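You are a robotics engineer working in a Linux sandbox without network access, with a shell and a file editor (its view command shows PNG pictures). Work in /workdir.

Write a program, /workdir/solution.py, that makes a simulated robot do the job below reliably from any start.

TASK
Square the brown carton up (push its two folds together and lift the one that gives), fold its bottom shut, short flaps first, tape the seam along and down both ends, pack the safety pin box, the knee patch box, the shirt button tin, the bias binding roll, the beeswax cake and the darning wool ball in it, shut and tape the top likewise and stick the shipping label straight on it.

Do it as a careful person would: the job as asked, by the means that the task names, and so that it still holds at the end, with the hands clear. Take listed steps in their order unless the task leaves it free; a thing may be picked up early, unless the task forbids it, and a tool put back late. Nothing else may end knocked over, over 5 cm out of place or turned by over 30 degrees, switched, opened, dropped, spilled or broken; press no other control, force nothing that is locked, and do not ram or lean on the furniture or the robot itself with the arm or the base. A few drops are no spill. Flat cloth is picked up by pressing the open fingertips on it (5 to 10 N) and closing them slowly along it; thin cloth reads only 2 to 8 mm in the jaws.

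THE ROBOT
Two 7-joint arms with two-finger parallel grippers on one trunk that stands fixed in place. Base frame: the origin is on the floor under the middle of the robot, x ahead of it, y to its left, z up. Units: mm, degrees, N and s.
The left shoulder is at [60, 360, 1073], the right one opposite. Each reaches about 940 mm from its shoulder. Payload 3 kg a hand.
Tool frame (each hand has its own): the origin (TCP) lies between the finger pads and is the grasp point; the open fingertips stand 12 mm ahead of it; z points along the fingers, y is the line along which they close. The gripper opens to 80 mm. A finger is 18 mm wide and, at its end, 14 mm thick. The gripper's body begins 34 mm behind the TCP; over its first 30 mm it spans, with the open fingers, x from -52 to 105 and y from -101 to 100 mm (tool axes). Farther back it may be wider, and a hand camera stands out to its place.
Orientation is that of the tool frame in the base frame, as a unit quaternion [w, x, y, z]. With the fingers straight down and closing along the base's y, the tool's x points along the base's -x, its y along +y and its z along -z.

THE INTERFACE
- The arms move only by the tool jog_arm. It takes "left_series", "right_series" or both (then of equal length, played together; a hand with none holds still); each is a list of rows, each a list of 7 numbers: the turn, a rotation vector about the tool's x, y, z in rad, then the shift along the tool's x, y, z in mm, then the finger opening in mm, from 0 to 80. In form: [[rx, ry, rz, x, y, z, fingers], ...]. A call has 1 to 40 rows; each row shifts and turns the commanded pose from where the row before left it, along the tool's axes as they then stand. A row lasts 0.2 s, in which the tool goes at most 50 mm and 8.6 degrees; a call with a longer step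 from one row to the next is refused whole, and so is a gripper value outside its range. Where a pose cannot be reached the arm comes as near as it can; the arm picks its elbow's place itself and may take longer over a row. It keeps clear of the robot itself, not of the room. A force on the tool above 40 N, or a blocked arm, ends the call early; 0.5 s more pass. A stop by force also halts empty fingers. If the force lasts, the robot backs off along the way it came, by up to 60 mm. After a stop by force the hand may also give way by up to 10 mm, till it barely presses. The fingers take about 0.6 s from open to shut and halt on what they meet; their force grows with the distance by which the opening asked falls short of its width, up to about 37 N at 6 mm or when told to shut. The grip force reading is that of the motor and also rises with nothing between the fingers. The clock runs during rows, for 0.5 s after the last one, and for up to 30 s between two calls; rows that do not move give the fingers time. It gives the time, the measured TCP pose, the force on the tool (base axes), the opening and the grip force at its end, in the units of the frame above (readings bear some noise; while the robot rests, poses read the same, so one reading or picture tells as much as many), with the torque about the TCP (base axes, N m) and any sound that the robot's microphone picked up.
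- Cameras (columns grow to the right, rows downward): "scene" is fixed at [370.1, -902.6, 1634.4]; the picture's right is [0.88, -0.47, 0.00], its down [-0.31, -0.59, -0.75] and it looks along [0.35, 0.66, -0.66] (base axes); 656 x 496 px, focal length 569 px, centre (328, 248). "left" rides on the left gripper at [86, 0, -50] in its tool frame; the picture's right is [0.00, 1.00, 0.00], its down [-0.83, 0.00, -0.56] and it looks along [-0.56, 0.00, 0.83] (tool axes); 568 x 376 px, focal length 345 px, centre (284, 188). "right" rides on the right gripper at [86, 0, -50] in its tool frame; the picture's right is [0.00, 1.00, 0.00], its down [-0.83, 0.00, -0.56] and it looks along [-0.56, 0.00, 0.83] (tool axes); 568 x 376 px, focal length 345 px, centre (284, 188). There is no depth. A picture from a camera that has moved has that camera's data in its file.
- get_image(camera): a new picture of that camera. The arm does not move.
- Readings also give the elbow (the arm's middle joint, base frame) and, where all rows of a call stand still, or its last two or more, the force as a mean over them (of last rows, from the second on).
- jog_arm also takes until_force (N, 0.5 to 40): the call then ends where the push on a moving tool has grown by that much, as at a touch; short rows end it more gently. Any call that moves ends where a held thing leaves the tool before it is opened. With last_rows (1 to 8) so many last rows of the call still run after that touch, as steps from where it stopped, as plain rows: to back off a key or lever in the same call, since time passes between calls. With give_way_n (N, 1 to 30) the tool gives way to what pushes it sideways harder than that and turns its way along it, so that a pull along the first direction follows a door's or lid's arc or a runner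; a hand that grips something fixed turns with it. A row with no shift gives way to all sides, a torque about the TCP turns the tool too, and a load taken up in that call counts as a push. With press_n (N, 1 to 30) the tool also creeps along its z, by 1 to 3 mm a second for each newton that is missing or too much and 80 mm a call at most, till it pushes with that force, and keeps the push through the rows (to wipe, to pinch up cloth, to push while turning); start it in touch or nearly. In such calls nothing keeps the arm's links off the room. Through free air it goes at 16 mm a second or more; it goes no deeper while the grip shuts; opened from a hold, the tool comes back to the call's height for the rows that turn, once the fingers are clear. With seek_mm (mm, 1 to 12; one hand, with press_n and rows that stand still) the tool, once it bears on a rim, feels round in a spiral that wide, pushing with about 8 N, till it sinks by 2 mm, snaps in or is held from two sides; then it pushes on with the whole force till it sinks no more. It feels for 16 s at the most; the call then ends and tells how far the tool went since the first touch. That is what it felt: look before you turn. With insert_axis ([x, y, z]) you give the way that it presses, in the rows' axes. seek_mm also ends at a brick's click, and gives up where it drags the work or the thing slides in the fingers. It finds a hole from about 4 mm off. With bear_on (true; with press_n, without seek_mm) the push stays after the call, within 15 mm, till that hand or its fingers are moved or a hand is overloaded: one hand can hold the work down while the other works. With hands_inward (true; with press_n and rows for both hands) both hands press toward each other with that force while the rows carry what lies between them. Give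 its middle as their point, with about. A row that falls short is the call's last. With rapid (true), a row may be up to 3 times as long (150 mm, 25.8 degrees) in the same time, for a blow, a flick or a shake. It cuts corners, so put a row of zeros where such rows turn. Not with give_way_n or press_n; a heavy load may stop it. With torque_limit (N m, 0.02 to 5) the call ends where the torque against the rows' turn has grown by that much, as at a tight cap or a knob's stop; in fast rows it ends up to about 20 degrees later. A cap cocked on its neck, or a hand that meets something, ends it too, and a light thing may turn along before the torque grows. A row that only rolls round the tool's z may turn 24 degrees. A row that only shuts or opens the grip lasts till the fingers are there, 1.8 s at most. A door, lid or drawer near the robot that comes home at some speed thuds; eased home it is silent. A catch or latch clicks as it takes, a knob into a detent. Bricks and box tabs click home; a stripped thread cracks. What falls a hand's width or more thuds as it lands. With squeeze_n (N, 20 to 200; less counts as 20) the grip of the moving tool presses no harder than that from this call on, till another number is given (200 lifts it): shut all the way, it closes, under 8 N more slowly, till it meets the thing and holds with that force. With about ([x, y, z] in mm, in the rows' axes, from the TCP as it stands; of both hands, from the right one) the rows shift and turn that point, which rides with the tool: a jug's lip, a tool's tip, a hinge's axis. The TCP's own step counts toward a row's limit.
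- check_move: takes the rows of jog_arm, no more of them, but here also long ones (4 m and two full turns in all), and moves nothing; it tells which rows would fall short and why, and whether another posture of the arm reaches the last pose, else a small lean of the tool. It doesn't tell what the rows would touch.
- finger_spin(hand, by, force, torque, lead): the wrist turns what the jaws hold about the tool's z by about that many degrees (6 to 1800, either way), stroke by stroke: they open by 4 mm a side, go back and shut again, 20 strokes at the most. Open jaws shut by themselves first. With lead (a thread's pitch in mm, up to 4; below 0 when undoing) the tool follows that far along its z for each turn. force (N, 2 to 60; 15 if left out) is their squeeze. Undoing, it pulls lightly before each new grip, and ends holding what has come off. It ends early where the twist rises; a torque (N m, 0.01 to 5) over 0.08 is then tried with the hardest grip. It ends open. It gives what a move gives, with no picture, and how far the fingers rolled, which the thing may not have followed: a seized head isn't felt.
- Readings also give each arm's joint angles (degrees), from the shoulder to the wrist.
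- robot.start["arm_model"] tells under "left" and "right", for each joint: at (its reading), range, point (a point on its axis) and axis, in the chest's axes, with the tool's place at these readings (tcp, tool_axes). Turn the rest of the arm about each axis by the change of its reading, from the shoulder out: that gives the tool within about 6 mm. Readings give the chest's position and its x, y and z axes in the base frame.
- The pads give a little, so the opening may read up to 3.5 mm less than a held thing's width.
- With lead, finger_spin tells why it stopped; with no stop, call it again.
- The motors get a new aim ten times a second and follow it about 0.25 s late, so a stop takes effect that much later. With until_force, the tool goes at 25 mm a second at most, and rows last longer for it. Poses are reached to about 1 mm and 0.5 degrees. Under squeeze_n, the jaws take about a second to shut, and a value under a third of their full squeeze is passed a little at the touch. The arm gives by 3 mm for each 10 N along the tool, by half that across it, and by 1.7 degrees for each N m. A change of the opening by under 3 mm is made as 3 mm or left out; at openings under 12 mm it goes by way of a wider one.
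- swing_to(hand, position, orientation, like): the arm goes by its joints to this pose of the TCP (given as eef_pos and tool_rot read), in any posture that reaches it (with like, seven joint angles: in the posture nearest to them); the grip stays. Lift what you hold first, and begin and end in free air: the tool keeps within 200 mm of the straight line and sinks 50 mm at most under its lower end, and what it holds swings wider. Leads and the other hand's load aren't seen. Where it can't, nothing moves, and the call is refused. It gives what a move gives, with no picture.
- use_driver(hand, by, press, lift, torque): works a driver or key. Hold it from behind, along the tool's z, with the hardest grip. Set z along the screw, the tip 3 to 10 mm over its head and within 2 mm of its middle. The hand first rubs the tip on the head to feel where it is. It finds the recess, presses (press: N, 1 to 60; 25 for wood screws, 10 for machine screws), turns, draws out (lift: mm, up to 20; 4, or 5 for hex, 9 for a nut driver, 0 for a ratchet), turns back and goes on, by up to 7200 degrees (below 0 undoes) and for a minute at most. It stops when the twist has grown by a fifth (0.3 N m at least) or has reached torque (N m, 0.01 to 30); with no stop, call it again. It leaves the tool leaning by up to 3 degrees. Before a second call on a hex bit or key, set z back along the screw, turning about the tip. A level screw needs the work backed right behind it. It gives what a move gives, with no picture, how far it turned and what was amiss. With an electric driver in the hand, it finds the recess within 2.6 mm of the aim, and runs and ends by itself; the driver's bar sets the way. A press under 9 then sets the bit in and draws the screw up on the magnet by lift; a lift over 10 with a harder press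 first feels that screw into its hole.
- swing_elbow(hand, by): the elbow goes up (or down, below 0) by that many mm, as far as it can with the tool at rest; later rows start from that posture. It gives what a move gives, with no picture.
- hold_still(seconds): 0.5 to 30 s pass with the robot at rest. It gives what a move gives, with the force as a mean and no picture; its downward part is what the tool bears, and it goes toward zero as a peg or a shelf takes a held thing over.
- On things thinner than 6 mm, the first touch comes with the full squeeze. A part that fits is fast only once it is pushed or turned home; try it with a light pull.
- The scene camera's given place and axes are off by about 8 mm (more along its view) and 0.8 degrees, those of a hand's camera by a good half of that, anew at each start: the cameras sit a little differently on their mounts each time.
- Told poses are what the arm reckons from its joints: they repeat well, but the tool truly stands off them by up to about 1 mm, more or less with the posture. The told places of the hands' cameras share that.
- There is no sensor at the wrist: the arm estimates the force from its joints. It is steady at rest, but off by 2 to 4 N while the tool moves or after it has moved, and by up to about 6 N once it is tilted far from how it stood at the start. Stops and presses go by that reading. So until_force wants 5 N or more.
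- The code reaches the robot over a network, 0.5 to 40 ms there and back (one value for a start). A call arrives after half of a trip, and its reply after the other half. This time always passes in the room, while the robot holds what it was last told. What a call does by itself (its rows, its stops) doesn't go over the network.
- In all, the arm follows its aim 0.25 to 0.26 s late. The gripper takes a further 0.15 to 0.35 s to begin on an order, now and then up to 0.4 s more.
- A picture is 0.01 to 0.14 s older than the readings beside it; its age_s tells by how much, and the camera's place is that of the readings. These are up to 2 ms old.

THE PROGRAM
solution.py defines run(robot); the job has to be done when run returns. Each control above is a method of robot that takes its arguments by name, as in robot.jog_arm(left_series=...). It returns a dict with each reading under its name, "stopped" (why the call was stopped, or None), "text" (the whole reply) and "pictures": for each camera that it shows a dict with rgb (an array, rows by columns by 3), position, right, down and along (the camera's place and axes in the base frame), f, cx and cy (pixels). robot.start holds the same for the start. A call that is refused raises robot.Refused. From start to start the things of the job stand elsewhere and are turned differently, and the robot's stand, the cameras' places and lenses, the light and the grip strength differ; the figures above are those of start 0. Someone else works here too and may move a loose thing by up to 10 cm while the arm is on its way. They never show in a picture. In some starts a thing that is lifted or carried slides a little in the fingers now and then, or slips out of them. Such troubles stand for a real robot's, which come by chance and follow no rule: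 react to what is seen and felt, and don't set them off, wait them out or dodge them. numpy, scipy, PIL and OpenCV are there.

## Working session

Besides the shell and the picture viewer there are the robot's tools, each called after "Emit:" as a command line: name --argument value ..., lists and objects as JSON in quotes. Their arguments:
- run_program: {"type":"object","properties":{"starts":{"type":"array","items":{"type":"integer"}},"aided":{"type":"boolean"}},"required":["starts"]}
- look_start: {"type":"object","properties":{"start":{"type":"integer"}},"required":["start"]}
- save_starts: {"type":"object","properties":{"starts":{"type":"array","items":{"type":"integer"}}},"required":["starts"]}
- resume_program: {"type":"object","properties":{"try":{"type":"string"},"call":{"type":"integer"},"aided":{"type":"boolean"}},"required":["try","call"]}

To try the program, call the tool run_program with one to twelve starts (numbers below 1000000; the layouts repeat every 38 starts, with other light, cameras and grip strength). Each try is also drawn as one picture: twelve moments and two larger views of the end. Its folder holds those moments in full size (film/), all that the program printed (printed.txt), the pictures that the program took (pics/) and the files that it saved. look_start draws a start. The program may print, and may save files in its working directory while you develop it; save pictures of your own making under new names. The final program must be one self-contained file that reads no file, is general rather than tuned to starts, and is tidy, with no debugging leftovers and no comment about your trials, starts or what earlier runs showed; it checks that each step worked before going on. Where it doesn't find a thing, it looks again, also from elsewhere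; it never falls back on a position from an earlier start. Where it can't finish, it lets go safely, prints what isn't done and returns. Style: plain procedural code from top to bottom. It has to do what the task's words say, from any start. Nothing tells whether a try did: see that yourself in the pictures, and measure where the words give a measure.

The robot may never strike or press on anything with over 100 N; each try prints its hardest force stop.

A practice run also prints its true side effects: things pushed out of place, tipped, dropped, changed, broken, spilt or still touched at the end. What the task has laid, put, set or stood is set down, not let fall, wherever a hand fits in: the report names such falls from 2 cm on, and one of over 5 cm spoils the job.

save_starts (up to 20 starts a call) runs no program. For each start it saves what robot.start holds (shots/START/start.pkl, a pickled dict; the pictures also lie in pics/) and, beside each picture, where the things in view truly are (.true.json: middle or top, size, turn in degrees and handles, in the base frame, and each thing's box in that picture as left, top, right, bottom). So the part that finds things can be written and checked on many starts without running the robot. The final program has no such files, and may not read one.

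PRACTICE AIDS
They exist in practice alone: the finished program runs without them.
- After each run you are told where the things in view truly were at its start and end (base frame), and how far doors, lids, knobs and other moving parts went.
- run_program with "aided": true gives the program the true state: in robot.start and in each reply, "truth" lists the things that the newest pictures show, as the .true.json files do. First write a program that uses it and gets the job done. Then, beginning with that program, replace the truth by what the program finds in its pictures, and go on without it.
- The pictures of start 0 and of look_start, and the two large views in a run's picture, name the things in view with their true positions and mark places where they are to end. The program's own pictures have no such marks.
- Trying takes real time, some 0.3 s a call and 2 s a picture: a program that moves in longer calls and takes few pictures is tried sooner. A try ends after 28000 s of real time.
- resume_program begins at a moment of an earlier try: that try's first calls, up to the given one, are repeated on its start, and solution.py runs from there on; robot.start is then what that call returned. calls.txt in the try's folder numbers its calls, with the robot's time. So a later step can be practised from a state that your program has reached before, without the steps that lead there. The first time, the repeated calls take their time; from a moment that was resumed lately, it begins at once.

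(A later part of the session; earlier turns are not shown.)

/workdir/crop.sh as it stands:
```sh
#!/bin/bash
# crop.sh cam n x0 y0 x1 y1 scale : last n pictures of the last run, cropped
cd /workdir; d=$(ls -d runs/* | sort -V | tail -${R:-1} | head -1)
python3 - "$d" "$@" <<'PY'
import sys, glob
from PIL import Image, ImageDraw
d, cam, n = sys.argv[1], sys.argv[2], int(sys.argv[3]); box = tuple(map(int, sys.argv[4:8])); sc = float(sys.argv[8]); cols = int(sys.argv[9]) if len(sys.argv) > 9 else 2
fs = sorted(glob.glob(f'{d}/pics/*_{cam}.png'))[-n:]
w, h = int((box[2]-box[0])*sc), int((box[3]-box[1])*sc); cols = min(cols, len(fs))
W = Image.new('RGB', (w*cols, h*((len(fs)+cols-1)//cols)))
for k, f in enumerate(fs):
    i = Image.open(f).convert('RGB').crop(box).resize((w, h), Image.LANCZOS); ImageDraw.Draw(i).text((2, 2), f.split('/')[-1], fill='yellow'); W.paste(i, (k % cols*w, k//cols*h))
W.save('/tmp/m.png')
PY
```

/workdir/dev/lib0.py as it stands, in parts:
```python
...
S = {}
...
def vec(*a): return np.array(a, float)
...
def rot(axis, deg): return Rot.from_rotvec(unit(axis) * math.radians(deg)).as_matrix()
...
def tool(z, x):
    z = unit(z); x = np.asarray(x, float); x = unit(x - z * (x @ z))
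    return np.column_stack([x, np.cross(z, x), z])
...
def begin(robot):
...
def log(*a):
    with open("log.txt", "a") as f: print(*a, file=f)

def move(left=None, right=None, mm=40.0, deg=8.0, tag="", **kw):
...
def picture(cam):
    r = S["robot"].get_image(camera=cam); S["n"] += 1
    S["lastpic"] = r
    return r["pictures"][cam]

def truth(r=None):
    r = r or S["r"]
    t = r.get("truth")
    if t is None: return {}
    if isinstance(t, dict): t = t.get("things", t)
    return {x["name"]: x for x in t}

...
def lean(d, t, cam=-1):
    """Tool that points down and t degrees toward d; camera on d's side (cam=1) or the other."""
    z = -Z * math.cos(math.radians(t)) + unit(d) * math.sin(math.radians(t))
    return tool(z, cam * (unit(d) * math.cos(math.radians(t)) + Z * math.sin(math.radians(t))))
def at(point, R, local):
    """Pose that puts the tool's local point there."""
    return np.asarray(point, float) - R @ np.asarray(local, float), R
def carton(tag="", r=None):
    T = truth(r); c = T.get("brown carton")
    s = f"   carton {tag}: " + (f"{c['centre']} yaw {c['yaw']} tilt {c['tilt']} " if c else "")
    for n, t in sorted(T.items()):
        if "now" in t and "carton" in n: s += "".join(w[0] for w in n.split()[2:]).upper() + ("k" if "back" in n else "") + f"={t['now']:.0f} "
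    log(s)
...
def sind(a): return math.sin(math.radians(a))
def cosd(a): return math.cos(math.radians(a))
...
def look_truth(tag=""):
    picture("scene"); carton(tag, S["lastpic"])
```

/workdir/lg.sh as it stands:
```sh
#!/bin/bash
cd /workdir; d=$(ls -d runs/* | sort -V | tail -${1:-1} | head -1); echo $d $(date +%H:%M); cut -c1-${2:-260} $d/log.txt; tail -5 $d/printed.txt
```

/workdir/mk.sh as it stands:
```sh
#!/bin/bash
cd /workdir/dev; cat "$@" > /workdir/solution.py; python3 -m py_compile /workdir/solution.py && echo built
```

```bash
cd /workdir; cat >> dev/lib0.py <<'EOF'
def run(robot):
    try: go(robot)
    except SystemExit: pass
EOF
cat > dev/e18.py <<'EOF'
RESUME = ("021_start8", 44)
def go(robot):
    begin(robot)
    C = vec(635, 20, 1043.5); e = rot(Z, 2) @ Y; l = rot(Z, 2) @ X
    B = lambda a, b, h: C + e * a + l * b + Z * h
    def edge(end, side, phi, back=0, g=30):
        hinge = B(0, side * 75.25, 4); T = rot(np.cross(Z, -side * l), phi)
        R = lean(-end * e, 75)
        p = e * end * (95 + back) + Z * 52 + l * side * 1.75
        return hinge + T @ p, T @ R, g
    move(right=[edge(-1, -1, 0, 45), edge(-1, -1, 0)], mm=15); carton()
    move(right=[(None, None, 0)]); carton("pinched")
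    for a in (0, 30):
        move(right=[edge(-1, -1, phi, g=0) for phi in range(a + 5, a + 36, 5)], mm=8, deg=5); carton("right long")
    look_truth()
    move(left=[(S["cmd"]["left"][0] + Z * 90,)], mm=15); carton("left out")
    move(left=[(B(130, 30, 130), lean(-e, 20), 30), edge(1, 1, 0, 70), edge(1, 1, 0, 45)]); look_truth()
    move(left=[edge(1, 1, 0)], mm=15)
    move(left=[(None, None, 0)]); carton("pinched")
    for a in (0, 30):
        move(left=[edge(1, 1, phi, g=0) for phi in range(a + 5, a + 36, 5)], mm=8, deg=5); carton("left long")
    look_truth()
    move(left=[edge(1, 1, phi, g=0) for phi in (55, 45, 35)], right=[edge(-1, -1, phi, g=0) for phi in (55, 45, 35)], mm=8, deg=5); carton()
    move(left=[(None, None, 20)] * 3 + [edge(1, 1, 35, 50, 20)], right=[(None, None, 20)] * 3 + [edge(-1, -1, 35, 50, 20)], mm=10); look_truth("free")
    RL = tool(-Z, e)
    move(left=[(B(170, 20, 110), lean(-e, 30), 80), (B(75, 0, 110), RL, 80), (B(75, 0, 65), RL, 80)], right=[(B(-300, -50, 150), lean(e, 20), 80)])
    move(left=[(B(75, 0, 35), RL, 70), (B(75, 0, 19.5), RL, 40)], mm=3); look_truth("held")
    picture("left")
EOF
./mk.sh lib0.py e18.py
```

```text
built
```

Emit:
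resume_program --try "021_start8" --call 44 --aided true

```text
start 8: the program ran to its end; ended at 114 s after 20 calls; force stops 0; side effects: kit box back bottom is still touched; kit box front bottom is still touched; picture: runs/022_start8/film.png
truly, at the start (base frame, mm): brown carton middle [655.0, 56.0, 882.0], turned -54.0 degrees; safety pin box middle [681.0, 374.0, 896.0], turned -27.0 degrees; brown carton inside top [623.0, 33.0, 958.0], turned -54.0 degrees; knee patch box middle [760.0, 327.0, 898.0], turned -35.0 degrees; shirt button tin middle [839.0, 280.0, 897.0], turned -27.0 degrees; bias binding roll middle [728.0, 453.0, 899.0], turned -35.0 degrees; beeswax cake middle [807.0, 406.0, 896.0], turned -27.0 degrees; darning wool ball middle [886.0, 359.0, 901.0], turned -35.0 degrees; shipping label middle [669.0, -505.0, 955.0], turned -89.0 degrees; brown carton back bottom flap middle [675.0, -115.0, 891.0], turned to 0.0 degrees (shut 90.0, open 0.0); brown carton front bottom flap middle [587.0, 7.0, 882.0], turned to 0.0 degrees (shut 90.0, open 0.0); brown carton left bottom flap middle [570.0, 37.0, 888.0], turned to 0.0 degrees (shut 90.0, open 0.0); brown carton back wall middle [743.0, -65.0, 891.0], turned to 178.0 degrees (shut 90.0, open 0.0); brown carton left wall middle [635.0, 84.0, 888.0], turned to 2.0 degrees (shut 90.0, open 0.0); teal tape gun middle [729.0, -338.0, 909.0], turned 7.0 degrees; brown carton back top flap middle [811.0, -16.0, 891.0], turned to 0.0 degrees (shut 90.0, open 0.0)
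truly, at the end (base frame, mm): brown carton middle [553.0, 19.0, 1001.0], turned -88.0 degrees; brown carton inside top [629.0, 22.0, 1041.0], turned -88.0 degrees; knee patch box middle [760.0, 327.0, 898.0], turned -35.0 degrees; shirt button tin middle [839.0, 280.0, 897.0], turned -27.0 degrees; beeswax cake middle [807.0, 406.0, 896.0], turned -27.0 degrees; darning wool ball middle [886.0, 359.0, 901.0], turned -35.0 degrees; shipping label middle [669.0, -505.0, 955.0], turned -89.0 degrees; brown carton left bottom flap middle [627.0, 95.0, 1044.0], turned to 89.2 degrees (shut 90.0, open 0.0); brown carton left wall middle [626.0, 133.0, 1001.0], turned to 89.5 degrees (shut 90.0, open 0.0); brown carton back bottom flap middle [669.0, 22.0, 1054.0], turned to 79.6 degrees (shut 90.0, open 0.0); brown carton front bottom flap middle [591.0, 20.0, 1052.0], turned to 82.1 degrees (shut 90.0, open 0.0); brown carton back wall middle [706.0, 23.0, 1001.0], turned to 90.5 degrees (shut 90.0, open 0.0); brown carton right bottom flap middle [633.0, -52.0, 1044.0], turned to 89.1 degrees (shut 90.0, open 0.0); brown carton left top flap middle [626.0, 134.0, 922.0], turned to -1.3 degrees (shut 90.0, open 0.0); brown carton back top flap middle [706.0, 23.0, 918.0], turned to 0.7 degrees (shut 90.0, open 0.0); brown carton front top flap middle [554.0, 19.0, 918.0], turned to 2.4 degrees (shut 90.0, open 0.0)
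truly, parts that move: brown carton back bottom flap turns from 90 (shut) to 0 (open) degrees: 0 at the start, -2.1 to 79.6 on the way, 79.6 at the end; brown carton front bottom flap turns from 90 (shut) to 0 (open) degrees: 0 at the start, -1.5 to 82.1 on the way, 82.1 at the end; brown carton left bottom flap turns from 90 (shut) to 0 (open) degrees: 0 at the start, 0 to 89.2 on the way, 89.2 at the end; brown carton back wall turns from 90 (shut) to 0 (open) degrees: 178 at the start, 90.3 to 178 on the way, 90.5 at the end; brown carton left wall turns from 90 (shut) to 0 (open) degrees: 2 at the start, 2 to 89.7 on the way, 89.5 at the end; brown carton back top flap turns from 90 (shut) to 0 (open) degrees: 0 at the start, 0 to 1.1 on the way, 0.7 at the end; brown carton right bottom flap turns from 90 (shut) to 0 (open) degrees: -0 at the start, -0 to 89.1 on the way, 89.1 at the end; brown carton left top flap turns from 90 (shut) to 0 (open) degrees: -1.4 at the start, -1.4 to -1.3 on the way, -1.3 at the end
```

```bash
cd /workdir; ./lg.sh 1 300 | sed 's/[A-Z]*TF[k]*=-*[01] //g'
```

```text
runs/022_start8 22:13
[45]  t=85 |l 682,23,1064.1 e=4.5/0.5 F=-0.1,2.2,5.5 g=79.8 |r 561,-77,1098.6 e=1.2/0.3 F=2.0,0.6,-0.9 g=30.0
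   carton : [557.0, 21.0, 1001.0] yaw -88.0 tilt 90 BBFk=-2 BWk=93 FBF=-2 LBF=85 LW=87 RBF=85 RW=87 
[46]  t=86 |l 682,23,1063.8 e=4.2/0.4 F=0.2,1.9,4.0 g=80.0 |r 560,-78,1098.7 e=1.5/0.1 F=2.3,1.1,-0.5 g=3.2
   carton pinched: [557.0, 21.0, 1001.0] yaw -88.0 tilt 90 BBFk=-2 BWk=92 FBF=0 LBF=85 LW=88 RBF=85 RW=88 
[47]  t=88 |l 682,23,1062.7 e=3.1/0.5 F=1.8,1.8,2.2 g=80.0 |r 590,-78,1091.7 e=1.8/0.4 F=0.1,-0.7,3.5 g=3.5
   carton right long: [559.0, 20.0, 1003.0] yaw -89.0 tilt 91 BBFk=-2 BWk=91 FBF=34 LBF=86 LW=89 RBF=86 RW=89 
[48]  t=90 |l 682,23,1061.5 e=1.9/0.5 F=0.9,1.1,1.1 g=80.0 |r 608,-76,1071.2 e=1.4/0.3 F=1.7,0.6,1.6 g=3.5
   carton right long: [558.0, 22.0, 1003.0] yaw -88.0 tilt 91 BBFk=-2 BWk=92 FBF=64 LBF=89 LW=88 RBF=87 RW=88 
   carton : [558.0, 22.0, 1003.0] yaw -88.0 tilt 91 BBFk=-2 BWk=92 FBF=64 LBF=89 LW=88 RBF=87 RW=88 
[50]  t=92 |l 682,24,1150.6 e=1.5/0.4 F=-0.5,0.9,-1.4 g=80.0 |r 608,-75,1071.2 e=1.2/0.3 F=2.7,1.9,1.4 g=3.5
   carton left out: [558.0, 22.0, 1003.0] yaw -88.0 tilt 91 BBFk=-2 BWk=92 FBF=64 LBF=89 LW=88 RBF=87 RW=88 
[51]  t=96 |l 708,163,1099.8 e=0.9/0.4 F=1.0,4.3,0.1 g=30.2 |r 608,-76,1071.2 e=1.2/0.3 F=3.1,2.4,1.8 g=3.5
   carton : [558.0, 22.0, 1004.0] yaw -88.0 tilt 91 BBFk=-2 BWk=92 FBF=64 LBF=89 LW=88 RBF=87 RW=88 
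[53]  t=98 |l 709,118,1099.4 e=0.9/0.4 F=1.3,3.4,1.4 g=30.2 |r 608,-76,1071.3 e=1.2/0.3 F=3.2,2.7,1.4 g=3.5
[54]  t=99 |l 709,118,1100.8 e=1.5/0.4 F=1.6,3.2,1.7 g=3.5 |r 608,-76,1071.2 e=1.2/0.4 F=2.9,2.6,1.6 g=3.5
   carton pinched: [558.0, 22.0, 1004.0] yaw -88.0 tilt 91 BBFk=1 BWk=92 FBF=64 LBF=89 LW=88 RBF=87 RW=88 
[55]  t=101 |l 680,117,1092.2 e=1.8/0.8 F=3.1,4.1,1.0 g=3.5 |r 608,-76,1070.7 e=1.3/0.5 F=2.7,-0.4,-0.8 g=3.5
   carton left long: [558.0, 21.0, 1003.0] yaw -88.0 tilt 90 BBFk=33 BWk=92 FBF=64 LBF=89 LW=88 RBF=87 RW=88 
[56]  t=103 |l 661,117,1072.0 e=1.5/0.6 F=2.6,4.1,1.4 g=3.5 |r 608,-76,1071.0 e=1.4/0.6 F=2.3,0.1,-1.1 g=3.5
   carton left long: [558.0, 21.0, 1003.0] yaw -88.0 tilt 90 BBFk=64 BWk=92 FBF=64 LBF=89 LW=88 RBF=89 RW=88 
   carton : [558.0, 21.0, 1003.0] yaw -88.0 tilt 90 BBFk=64 BWk=92 FBF=64 LBF=89 LW=88 RBF=89 RW=88 
[58]  t=105 |l 679,117,1092.9 e=1.9/0.4 F=1.4,4.9,0.6 g=3.5 |r 590,-77,1091.3 e=1.2/0.4 F=2.6,0.6,-0.7 g=3.2
   carton : [558.0, 21.0, 1004.0] yaw -88.0 tilt 90 BBFk=35 BWk=91 FBF=35 LBF=87 LW=89 RBF=87 RW=89 
[59]  t=107 |l 677,168,1092.7 e=2.1/0.4 F=0.8,3.0,0.4 g=20.5 |r 592,-126,1090.3 e=1.5/0.4 F=3.2,1.3,-0.4 g=20.2
   carton free: [557.0, 21.0, 1001.0] yaw -88.0 tilt 90 BBFk=29 BWk=91 FBF=34 LBF=87 LW=89 RBF=86 RW=89 
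[61]  t=111 |l 633,96,1111.0 e=2.6/0.4 F=-0.2,1.4,2.6 g=80.0 |r 595,-282,1193.0 e=1.0/0.1 F=0.1,0.5,-0.8 g=80.0
[62]  t=114 |l 633,95,1070.2 e=7.3/0.6 F=-0.6,1.9,10.8 g=39.0 |r 594,-282,1193.2 e=1.1/0.2 F=0.0,0.8,-1.2 g=80.0
   carton held: [553.0, 19.0, 1001.0] yaw -88.0 tilt 90 BBFk=80 BWk=90 FBF=82 FTF=2 LBF=89 LW=90 RBF=89 RW=90 
```

```bash
cd /workdir; cat > dev/e19.py <<'EOF'
RESUME = ("022_start8", 64)
def gun(tag="", r=None):
    T = truth(r)
    log("   gun", tag, [(n, {k: v for k, v in t.items() if k not in ("name", "box", "size", "foot_top_z", "handles")}) for n, t in T.items() if "tape" in n])
C = vec(629.5, 21, 1051); e = rot(Z, 2) @ Y; l = rot(Z, 2) @ X
def G(a, h, beta): return at(C + e * a + Z * h, tool(l, e * cosd(beta) + Z * sind(beta)), vec(-200.5, -31.5, 13))
def shot(tag):
    picture("scene"); carton(tag, S["lastpic"]); gun("", S["lastpic"])
def go(robot):
    begin(robot)
    move(left=[(S["cmd"]["left"][0] - Z * 6,)])
    c = vec(729, -338, 0); gx = rot(Z, 7) @ X; gy = np.cross(Z, gx)
    R = tool(-Z, -gx); P = c - gx * 60 - gy * 18
    move(right=[(P + Z * 1000, R, 60)])
    move(right=[(P + Z * 922, R, 60)], mm=15)
    move(right=[(None, None, 0)])
    move(right=[(P + Z * 1150, R)], mm=25)
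    move(right=[G(-260, 0, 110), G(-150, -55, 85)], mm=25, deg=6); shot("ready")
    move(right=[G(-126.5, -55, 85)], mm=5); carton()
    move(right=[G(-120, -55, 85)], mm=3); shot("pressed")
    move(right=[G(-120, -30, 85)], mm=5); carton()
    move(right=[G(-120, -3, 85)], mm=5); shot("edge")
    move(right=[G(-113.5 + 3 - 10 * cosd(t), 10 * sind(t), 85) for t in (30, 60, 90)] + [G(-80, 10, 80)], mm=5); shot("top")
EOF
./mk.sh lib0.py e19.py
```

```text
built
```

Emit:
resume_program --try "022_start8" --call 64 --aided true

```text
start 8: the program ran to its end; ended at 141 s after 15 calls; force stops 0; side effects: kit box back bottom is still touched; kit box front bottom is still touched; kit gun is still touched; picture: runs/023_start8/film.png
truly, at the start (base frame, mm): brown carton middle [655.0, 56.0, 882.0], turned -54.0 degrees; safety pin box middle [681.0, 374.0, 896.0], turned -27.0 degrees; brown carton inside top [623.0, 33.0, 958.0], turned -54.0 degrees; knee patch box middle [760.0, 327.0, 898.0], turned -35.0 degrees; shirt button tin middle [839.0, 280.0, 897.0], turned -27.0 degrees; bias binding roll middle [728.0, 453.0, 899.0], turned -35.0 degrees; beeswax cake middle [807.0, 406.0, 896.0], turned -27.0 degrees; darning wool ball middle [886.0, 359.0, 901.0], turned -35.0 degrees; shipping label middle [669.0, -505.0, 955.0], turned -89.0 degrees; brown carton back bottom flap middle [675.0, -115.0, 891.0], turned to 0.0 degrees (shut 90.0, open 0.0); brown carton front bottom flap middle [587.0, 7.0, 882.0], turned to 0.0 degrees (shut 90.0, open 0.0); brown carton left bottom flap middle [570.0, 37.0, 888.0], turned to 0.0 degrees (shut 90.0, open 0.0); brown carton back wall middle [743.0, -65.0, 891.0], turned to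 178.0 degrees (shut 90.0, open 0.0); brown carton left wall middle [635.0, 84.0, 888.0], turned to 2.0 degrees (shut 90.0, open 0.0); teal tape gun middle [729.0, -338.0, 909.0], turned 7.0 degrees; brown carton back top flap middle [811.0, -16.0, 891.0], turned to 0.0 degrees (shut 90.0, open 0.0)
truly, at the end (base frame, mm): brown carton middle [554.0, 19.0, 1001.0], turned -87.0 degrees; brown carton inside top [631.0, 23.0, 1041.0], turned -87.0 degrees; knee patch box middle [760.0, 327.0, 898.0], turned -35.0 degrees; shirt button tin middle [839.0, 280.0, 897.0], turned -27.0 degrees; beeswax cake middle [807.0, 406.0, 896.0], turned -27.0 degrees; darning wool ball middle [886.0, 359.0, 901.0], turned -35.0 degrees; shipping label middle [669.0, -505.0, 955.0], turned -89.0 degrees; brown carton left bottom flap middle [627.0, 96.0, 1043.0], turned to 89.7 degrees (shut 90.0, open 0.0); brown carton left wall middle [626.0, 134.0, 1001.0], turned to 89.3 degrees (shut 90.0, open 0.0); brown carton back bottom flap middle [670.0, 23.0, 1047.0], turned to 89.4 degrees (shut 90.0, open 0.0); brown carton front bottom flap middle [592.0, 21.0, 1047.0], turned to 90.0 degrees (shut 90.0, open 0.0); teal tape gun middle [636.0, -96.0, 1209.0], turned -58.0 degrees; brown carton back wall middle [708.0, 25.0, 1001.0], turned to 90.7 degrees (shut 90.0, open 0.0); brown carton left top flap middle [626.0, 135.0, 922.0], turned to -1.3 degrees (shut 90.0, open 0.0); brown carton right bottom flap middle [635.0, -52.0, 1043.0], turned to 89.7 degrees (shut 90.0, open 0.0); brown carton front top flap middle [555.0, 19.0, 918.0], turned to 1.8 degrees (shut 90.0, open 0.0)
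truly, parts that move: brown carton back bottom flap turns from 90 (shut) to 0 (open) degrees: 0 at the start, -1.6 to 89.4 on the way, 89.4 at the end; brown carton front bottom flap turns from 90 (shut) to 0 (open) degrees: 0 at the start, -1.5 to 90 on the way, 90 at the end; brown carton left bottom flap turns from 90 (shut) to 0 (open) degrees: 0 at the start, 0 to 89.7 on the way, 89.7 at the end; brown carton back wall turns from 90 (shut) to 0 (open) degrees: 178 at the start, 90.5 to 178 on the way, 90.7 at the end; brown carton left wall turns from 90 (shut) to 0 (open) degrees: 2 at the start, 2 to 89.5 on the way, 89.3 at the end; brown carton back top flap turns from 90 (shut) to 0 (open) degrees: 0 at the start, 0 to 1.2 on the way, 0.6 at the end; brown carton right bottom flap turns from 90 (shut) to 0 (open) degrees: 84.3 at the start, 84.3 to 89.7 on the way, 89.7 at the end; brown carton right wall turns from 90 (shut) to 0 (open) degrees: 87.4 at the start, 87.4 to 89.5 on the way, 89.4 at the end
```

```bash
cd /workdir; ./lg.sh 1 300 | sed 's/[A-Z]*TF[k]*=-*[01] //g'; ./crop.sh scene 4 150 80 400 300 2.2 2
```

```text
runs/023_start8 22:16
[65]  t=115 |l 633,95,1063.7 e=6.7/0.5 F=-0.2,0.6,10.3 g=39.0 |r 594,-282,1193.0 e=1.3/0.1 F=0.0,0.9,-1.0 g=80.0
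[66]  t=118 |l 633,95,1062.4 e=5.4/0.5 F=-0.6,-0.5,9.7 g=39.0 |r 670,-364,999.2 e=1.5/0.3 F=-0.3,0.8,-1.7 g=60.0
[67]  t=120 |l 633,95,1062.2 e=5.2/0.5 F=-0.2,-0.5,9.9 g=39.0 |r 670,-363,920.9 e=1.7/0.1 F=-0.6,0.2,-0.7 g=60.0
[68]  t=122 |l 633,95,1062.2 e=5.2/0.5 F=0.6,-1.2,8.8 g=39.0 |r 670,-363,921.2 e=1.4/0.0 F=-1.0,0.7,-0.1 g=22.0
[69]  t=124 |l 633,95,1062.0 e=5.0/0.5 F=0.4,-1.1,8.6 g=39.0 |r 670,-364,1149.2 e=1.5/0.6 F=0.0,0.0,-5.6 g=22.0
[70]  t=132 |l 633,95,1062.0 e=5.1/0.4 F=0.5,-1.2,8.4 g=39.2 |r 621,-144,1197.9 e=1.2/0.7 F=-0.1,0.7,-6.3 g=22.0
   carton ready: [553.0, 19.0, 1001.0] yaw -88.0 tilt 90 BBFk=89 BWk=91 FBF=89 LBF=90 LW=89 RBF=90 RW=89 
   gun  [('teal tape gun', {'centre': [639.0, -165.0, 1139.0], 'yaw': -39.0, 'tilt': 95})]
[72]  t=134 |l 633,95,1062.0 e=5.1/0.4 F=0.3,-1.0,8.4 g=39.2 |r 621,-120,1198.9 e=0.8/0.2 F=2.0,-0.1,-6.2 g=22.0
   carton : [553.0, 19.0, 1001.0] yaw -88.0 tilt 90 BBFk=89 BWk=91 FBF=89 LBF=90 LW=89 RBF=90 RW=89 
[73]  t=135 |l 633,96,1061.9 e=5.1/0.4 F=-0.2,0.8,8.9 g=39.2 |r 621,-116,1198.8 e=2.5/1.0 F=0.5,-2.9,-7.9 g=22.0
   carton pressed: [554.0, 19.0, 1002.0] yaw -88.0 tilt 90 BBFk=89 BWk=91 FBF=89 FTF=2 LBF=90 LW=89 RBF=90 
   gun  [('teal tape gun', {'centre': [639.0, -139.0, 1140.0], 'yaw': -48.0, 'tilt': 95})]
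[75]  t=136 |l 633,97,1061.9 e=5.2/0.3 F=-0.2,1.7,8.8 g=39.2 |r 621,-115,1223.3 e=1.9/1.0 F=1.4,-1.5,-8.1 g=22.0 <heard: rip>
   carton : [554.0, 19.0, 1002.0] yaw -87.0 tilt 90 BBFk=89 BWk=91 FBF=89 FTF=2 LBF=90 LW=89 RBF=90 
[76]  t=138 |l 633,97,1061.8 e=5.1/0.3 F=0.0,1.3,8.6 g=39.2 |r 621,-115,1250.4 e=2.0/0.8 F=0.9,-3.3,-7.1 g=22.0
   carton edge: [554.0, 20.0, 1002.0] yaw -87.0 tilt 90 BBFk=89 BWk=91 FBF=89 FTF=2 LBF=90 LW=89 RBF=90 
   gun  [('teal tape gun', {'centre': [639.0, -138.0, 1192.0], 'yaw': -48.0, 'tilt': 95})]
[78]  t=141 |l 633,96,1061.3 e=4.5/0.5 F=0.5,0.5,6.7 g=39.5 |r 619,-72,1266.2 e=16.3/2.1 F=0.2,-0.5,-0.9 g=22.0 <right hand out of reach, approached as far as the arm can: row 14 (row 14: the arm would meet the other arm; short by 5.0 mm and 1.0 degrees)> <heard: rip, rip>
   carton abort: [554.0, 19.0, 1001.0] yaw -87.0 tilt 90 BBFk=89 BWk=91 FBF=90 FTF=2 LBF=90 LW=89 RBF=90 
```

View /tmp/m.png

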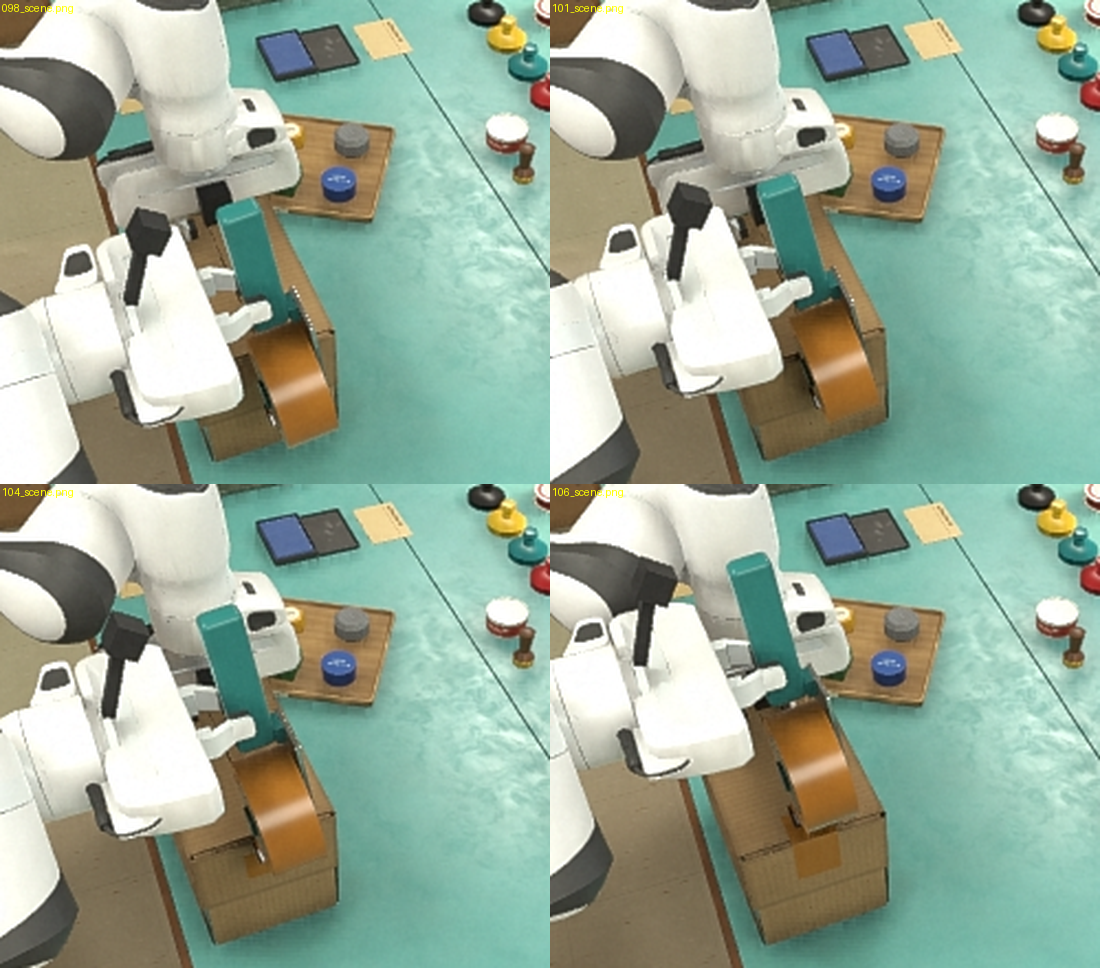

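```bash
cd /workdir; cat > dev/e20.py <<'EOF'
RESUME = ("023_start8", 78)
def gun(tag="", r=None):
    T = truth(r)
    log("   gun", tag, [(n, {k: v for k, v in t.items() if k not in ("name", "box", "size", "foot_top_z", "handles")}) for n, t in T.items() if "tape" in n])
C = vec(631, 22, 1051); e = rot(Z, 2.5) @ Y; l = rot(Z, 2.5) @ X
def G(a, h, beta): return at(C + e * a + Z * h, tool(l, e * cosd(beta) + Z * sind(beta)), vec(-200.5, -31.5, 13))
def shot(tag):
    picture("scene"); carton(tag, S["lastpic"]); gun("", S["lastpic"])
def go(robot):
    begin(robot)
    move(left=[(S["cmd"]["left"][0] + Z * 40,)], mm=10); carton("left off")
    move(left=[(vec(600, 450, 1200),), (vec(620, 560, 1150), lean(-Y, 40, 1))]); shot("left away")
    move(right=[G(-70, 10, 75), G(0, 9, 60)], mm=10); carton()
    move(right=[G(100, 9, 40)], mm=10); shot("end")
    move(right=[G(113.5 - 3 + 13 * sind(t), -3 + 12 * cosd(t), 30) for t in (0, 30, 60, 90)], mm=4); carton()
    move(right=[G(123, -25, 30)], mm=4); carton()
    move(right=[G(123, -50, 30)], mm=4); shot("down"); picture("left")
    for beta in (40, 50, 60, 70):
        move(right=[G(123, -50, beta)], deg=2); carton(beta)
    picture("left")
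    move(right=[G(150, -50, 70)], mm=5); shot("off"); picture("left")
EOF
./mk.sh lib0.py e20.py
```

```text
built
```

Emit:
resume_program --try "023_start8" --call 78 --aided true

```text
start 8: the program ran to its end; ended at 173 s after 19 calls; force stops 0; side effects: kit gun is still touched; picture: runs/024_start8/film.png
truly, at the start (base frame, mm): brown carton middle [655.0, 56.0, 882.0], turned -54.0 degrees; safety pin box middle [681.0, 374.0, 896.0], turned -27.0 degrees; brown carton inside top [623.0, 33.0, 958.0], turned -54.0 degrees; knee patch box middle [760.0, 327.0, 898.0], turned -35.0 degrees; shirt button tin middle [839.0, 280.0, 897.0], turned -27.0 degrees; bias binding roll middle [728.0, 453.0, 899.0], turned -35.0 degrees; beeswax cake middle [807.0, 406.0, 896.0], turned -27.0 degrees; darning wool ball middle [886.0, 359.0, 901.0], turned -35.0 degrees; shipping label middle [669.0, -505.0, 955.0], turned -89.0 degrees; brown carton back bottom flap middle [675.0, -115.0, 891.0], turned to 0.0 degrees (shut 90.0, open 0.0); brown carton front bottom flap middle [587.0, 7.0, 882.0], turned to 0.0 degrees (shut 90.0, open 0.0); brown carton left bottom flap middle [570.0, 37.0, 888.0], turned to 0.0 degrees (shut 90.0, open 0.0); brown carton back wall middle [743.0, -65.0, 891.0], turned to 178.0 degrees (shut 90.0, open 0.0); brown carton left wall middle [635.0, 84.0, 888.0], turned to 2.0 degrees (shut 90.0, open 0.0); teal tape gun middle [729.0, -338.0, 909.0], turned 7.0 degrees; brown carton back top flap middle [811.0, -16.0, 891.0], turned to 0.0 degrees (shut 90.0, open 0.0)
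truly, at the end (base frame, mm): brown carton middle [557.0, 1.0, 1001.0], turned -87.0 degrees; safety pin box middle [681.0, 374.0, 896.0], turned -27.0 degrees; brown carton inside top [634.0, 5.0, 1041.0], turned -87.0 degrees; knee patch box middle [760.0, 327.0, 898.0], turned -35.0 degrees; shirt button tin middle [839.0, 280.0, 897.0], turned -27.0 degrees; bias binding roll middle [728.0, 453.0, 899.0], turned -35.0 degrees; beeswax cake middle [807.0, 406.0, 896.0], turned -27.0 degrees; darning wool ball middle [886.0, 359.0, 901.0], turned -35.0 degrees; shipping label middle [669.0, -505.0, 955.0], turned -89.0 degrees; teal tape gun middle [627.0, 175.0, 1147.0], turned -76.0 degrees; brown carton front bottom flap middle [595.0, 3.0, 1047.0], turned to 90.0 degrees (shut 90.0, open 0.0); brown carton back bottom flap middle [673.0, 5.0, 1048.0], turned to 89.4 degrees (shut 90.0, open 0.0); gummed tape dispenser lever middle [755.0, 772.0, 1066.0], turned to -0.0 degrees (shut 0.0, open 65.0); rubber stamp middle [720.0, 610.0, 919.0], turned -90.0 degrees; repair ticket middle [620.0, 610.0, 881.0], turned -90.0 degrees; brown carton back wall middle [711.0, 7.0, 1001.0], turned to 90.7 degrees (shut 90.0, open 0.0)
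truly, parts that move: brown carton back bottom flap turns from 90 (shut) to 0 (open) degrees: 0 at the start, 0 to 89.4 on the way, 89.4 at the end; brown carton front bottom flap turns from 90 (shut) to 0 (open) degrees: 0 at the start, 0 to 90 on the way, 90 at the end; brown carton left bottom flap turns from 90 (shut) to 0 (open) degrees: 0 at the start, 0 to 89.7 on the way, 89.7 at the end; brown carton back wall turns from 90 (shut) to 0 (open) degrees: 178 at the start, 90.5 to 178 on the way, 90.7 at the end; brown carton left wall turns from 90 (shut) to 0 (open) degrees: 2 at the start, 2 to 89.5 on the way, 89.3 at the end; brown carton back top flap turns from 90 (shut) to 0 (open) degrees: 0 at the start, 0 to 1.4 on the way, 1.4 at the end; brown carton right bottom flap turns from 90 (shut) to 0 (open) degrees: 89.1 at the start, 89.1 to 89.7 on the way, 89.7 at the end; brown carton left top flap turns from 90 (shut) to 0 (open) degrees: -1.3 at the start, -1.3 to -1.3 on the way, -1.3 at the end
```

```bash
cd /workdir; ./lg.sh 1 300 | sed 's/[A-Z]*TF[k]*=-*[01] //g'; ./crop.sh scene 4 130 60 400 300 2.0 2
```

```text
runs/024_start8 22:26
[79]  t=143 |l 632,96,1098.8 e=2.1/0.3 F=1.3,1.9,-0.7 g=39.8 |r 619,-71,1266.1 e=0.4/0.1 F=1.4,-0.2,-1.2 g=22.0
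   carton left off: [555.0, 19.0, 1001.0] yaw -87.0 tilt 90 BBFk=89 BWk=91 FBF=90 LBF=90 LW=89 RBF=90 
[80]  t=150 |l 620,561,1149.6 e=1.4/0.5 F=-0.3,2.8,0.8 g=39.8 |r 619,-71,1266.1 e=0.5/0.2 F=0.6,1.2,0.1 g=22.0
   carton left away: [555.0, 19.0, 1001.0] yaw -87.0 tilt 90 BBFk=89 FBF=90 RBF=90 RW=89 
   gun  [('teal tape gun', {'centre': [637.0, -96.0, 1209.0], 'yaw': -57.0, 'tilt': 95}), ('gummed tape dispenser lever', {'centre': [755.0, 772.0, 1066.0], 'moves': 'turns', 'axis': [0.0, -1.0, 0.0], 'pivot': [740.0, 786.0, 950.0], 'now': -0.0, 'shut_open': [0.0, 65.0]})]
[82]  t=154 |l 620,561,1149.8 e=0.9/0.4 F=-0.3,1.7,0.6 g=39.8 |r 615,94,1248.5 e=0.9/1.0 F=0.3,-0.7,2.3 g=22.5 <heard: rip, rip>
   carton : [557.0, 19.0, 1001.0] yaw -87.0 tilt 90 BBFk=89 FBF=90 LBF=90 LW=89 RBF=90 
[83]  t=158 |l 621,561,1149.7 e=1.4/0.4 F=0.9,2.7,1.1 g=39.8 |r 608,254,1210.5 e=2.5/0.6 F=1.3,0.2,-1.7 g=22.5 <heard: rip, rip, rip>
   carton end: [556.0, 19.0, 1001.0] yaw -87.0 tilt 90 BBFk=89 FBF=90 LBF=90 LW=89 
   gun  [('teal tape gun', {'centre': [626.0, 197.0, 1188.0], 'yaw': -82.0, 'tilt': 92}), ('gummed tape dispenser lever', {'centre': [755.0, 772.0, 1066.0], 'moves': 'turns', 'axis': [0.0, -1.0, 0.0], 'pivot': [740.0, 786.0, 950.0], 'now': -0.0, 'shut_open': [0.0, 65.0]})]
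[85]  t=162 |l 621,561,1149.5 e=1.6/0.4 F=1.0,2.9,0.7 g=39.8 |r 606,303,1172.8 e=2.8/0.4 F=0.4,0.1,-6.5 g=22.0
   carton : [556.0, 15.0, 1001.0] yaw -87.0 tilt 90 FBF=90 LBF=90 LW=89 
[86]  t=164 |l 621,561,1149.6 e=1.4/0.4 F=1.0,2.9,0.6 g=39.8 |r 605,302,1150.8 e=2.8/0.3 F=1.2,1.5,-6.2 g=22.0
   carton : [556.0, 15.0, 1001.0] yaw -87.0 tilt 90 FBF=90 LBF=90 LW=89 
[87]  t=166 |l 621,561,1149.5 e=1.6/0.4 F=0.6,3.1,0.8 g=39.8 |r 606,301,1126.0 e=2.6/0.3 F=2.1,0.7,-5.3 g=22.0
   carton down: [556.0, 15.0, 1001.0] yaw -87.0 tilt 90 LBF=90 LW=89 
   gun  [('teal tape gun', {'centre': [624.0, 242.0, 1110.0], 'yaw': -83.0, 'tilt': 92}), ('gummed tape dispenser lever', {'centre': [755.0, 772.0, 1066.0], 'moves': 'turns', 'axis': [0.0, -1.0, 0.0], 'pivot': [740.0, 786.0, 950.0], 'now': -0.0, 'shut_open': [0.0, 65.0]})]
[90]  t=167 |l 621,561,1149.5 e=1.6/0.4 F=0.8,2.9,0.7 g=39.8 |r 607,277,1151.6 e=2.4/0.5 F=0.8,1.5,-8.0 g=22.0
   carton 40: [556.0, 15.0, 1001.0] yaw -87.0 tilt 90 FBF=90 LBF=90 LW=89 
[91]  t=169 |l 621,561,1149.5 e=1.6/0.4 F=0.9,2.4,0.5 g=39.8 |r 608,249,1171.6 e=3.3/0.4 F=0.2,0.6,-7.3 g=22.0
   carton 50: [556.0, 15.0, 1001.0] yaw -87.0 tilt 90 BBFk=89 FBF=90 LBF=90 LW=89 
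[92]  t=170 |l 621,561,1149.5 e=1.6/0.4 F=0.7,2.2,0.2 g=39.8 |r 609,218,1187.7 e=2.8/0.6 F=0.9,1.3,-5.9 g=22.0
   carton 60: [556.0, 12.0, 1001.0] yaw -87.0 tilt 90 BBFk=89 FBF=90 LBF=90 LW=89 
[93]  t=172 |l 621,561,1149.6 e=1.4/0.4 F=0.3,2.2,0.0 g=39.8 |r 611,184,1197.4 e=2.8/0.4 F=0.9,1.3,-5.8 g=22.0
   carton 70: [557.0, 1.0, 1001.0] yaw -87.0 tilt 90 BBFk=89 FBF=90 LBF=90 LW=89 
[95]  t=173 |l 621,561,1149.6 e=1.4/0.4 F=0.2,2.5,0.1 g=39.8 |r 610,210,1197.7 e=2.5/0.4 F=0.3,1.0,-6.5 g=22.0
   carton off: [557.0, 1.0, 1001.0] yaw -87.0 tilt 90 BBFk=89 FBF=90 LBF=90 LW=89 
   gun  [('teal tape gun', {'centre': [627.0, 175.0, 1147.0], 'yaw': -76.0, 'tilt': 94}), ('gummed tape dispenser lever', {'centre': [755.0, 772.0, 1066.0], 'moves': 'turns', 'axis': [0.0, -1.0, 0.0], 'pivot': [740.0, 786.0, 950.0], 'now': -0.0, 'shut_open': [0.0, 65.0]})]
```

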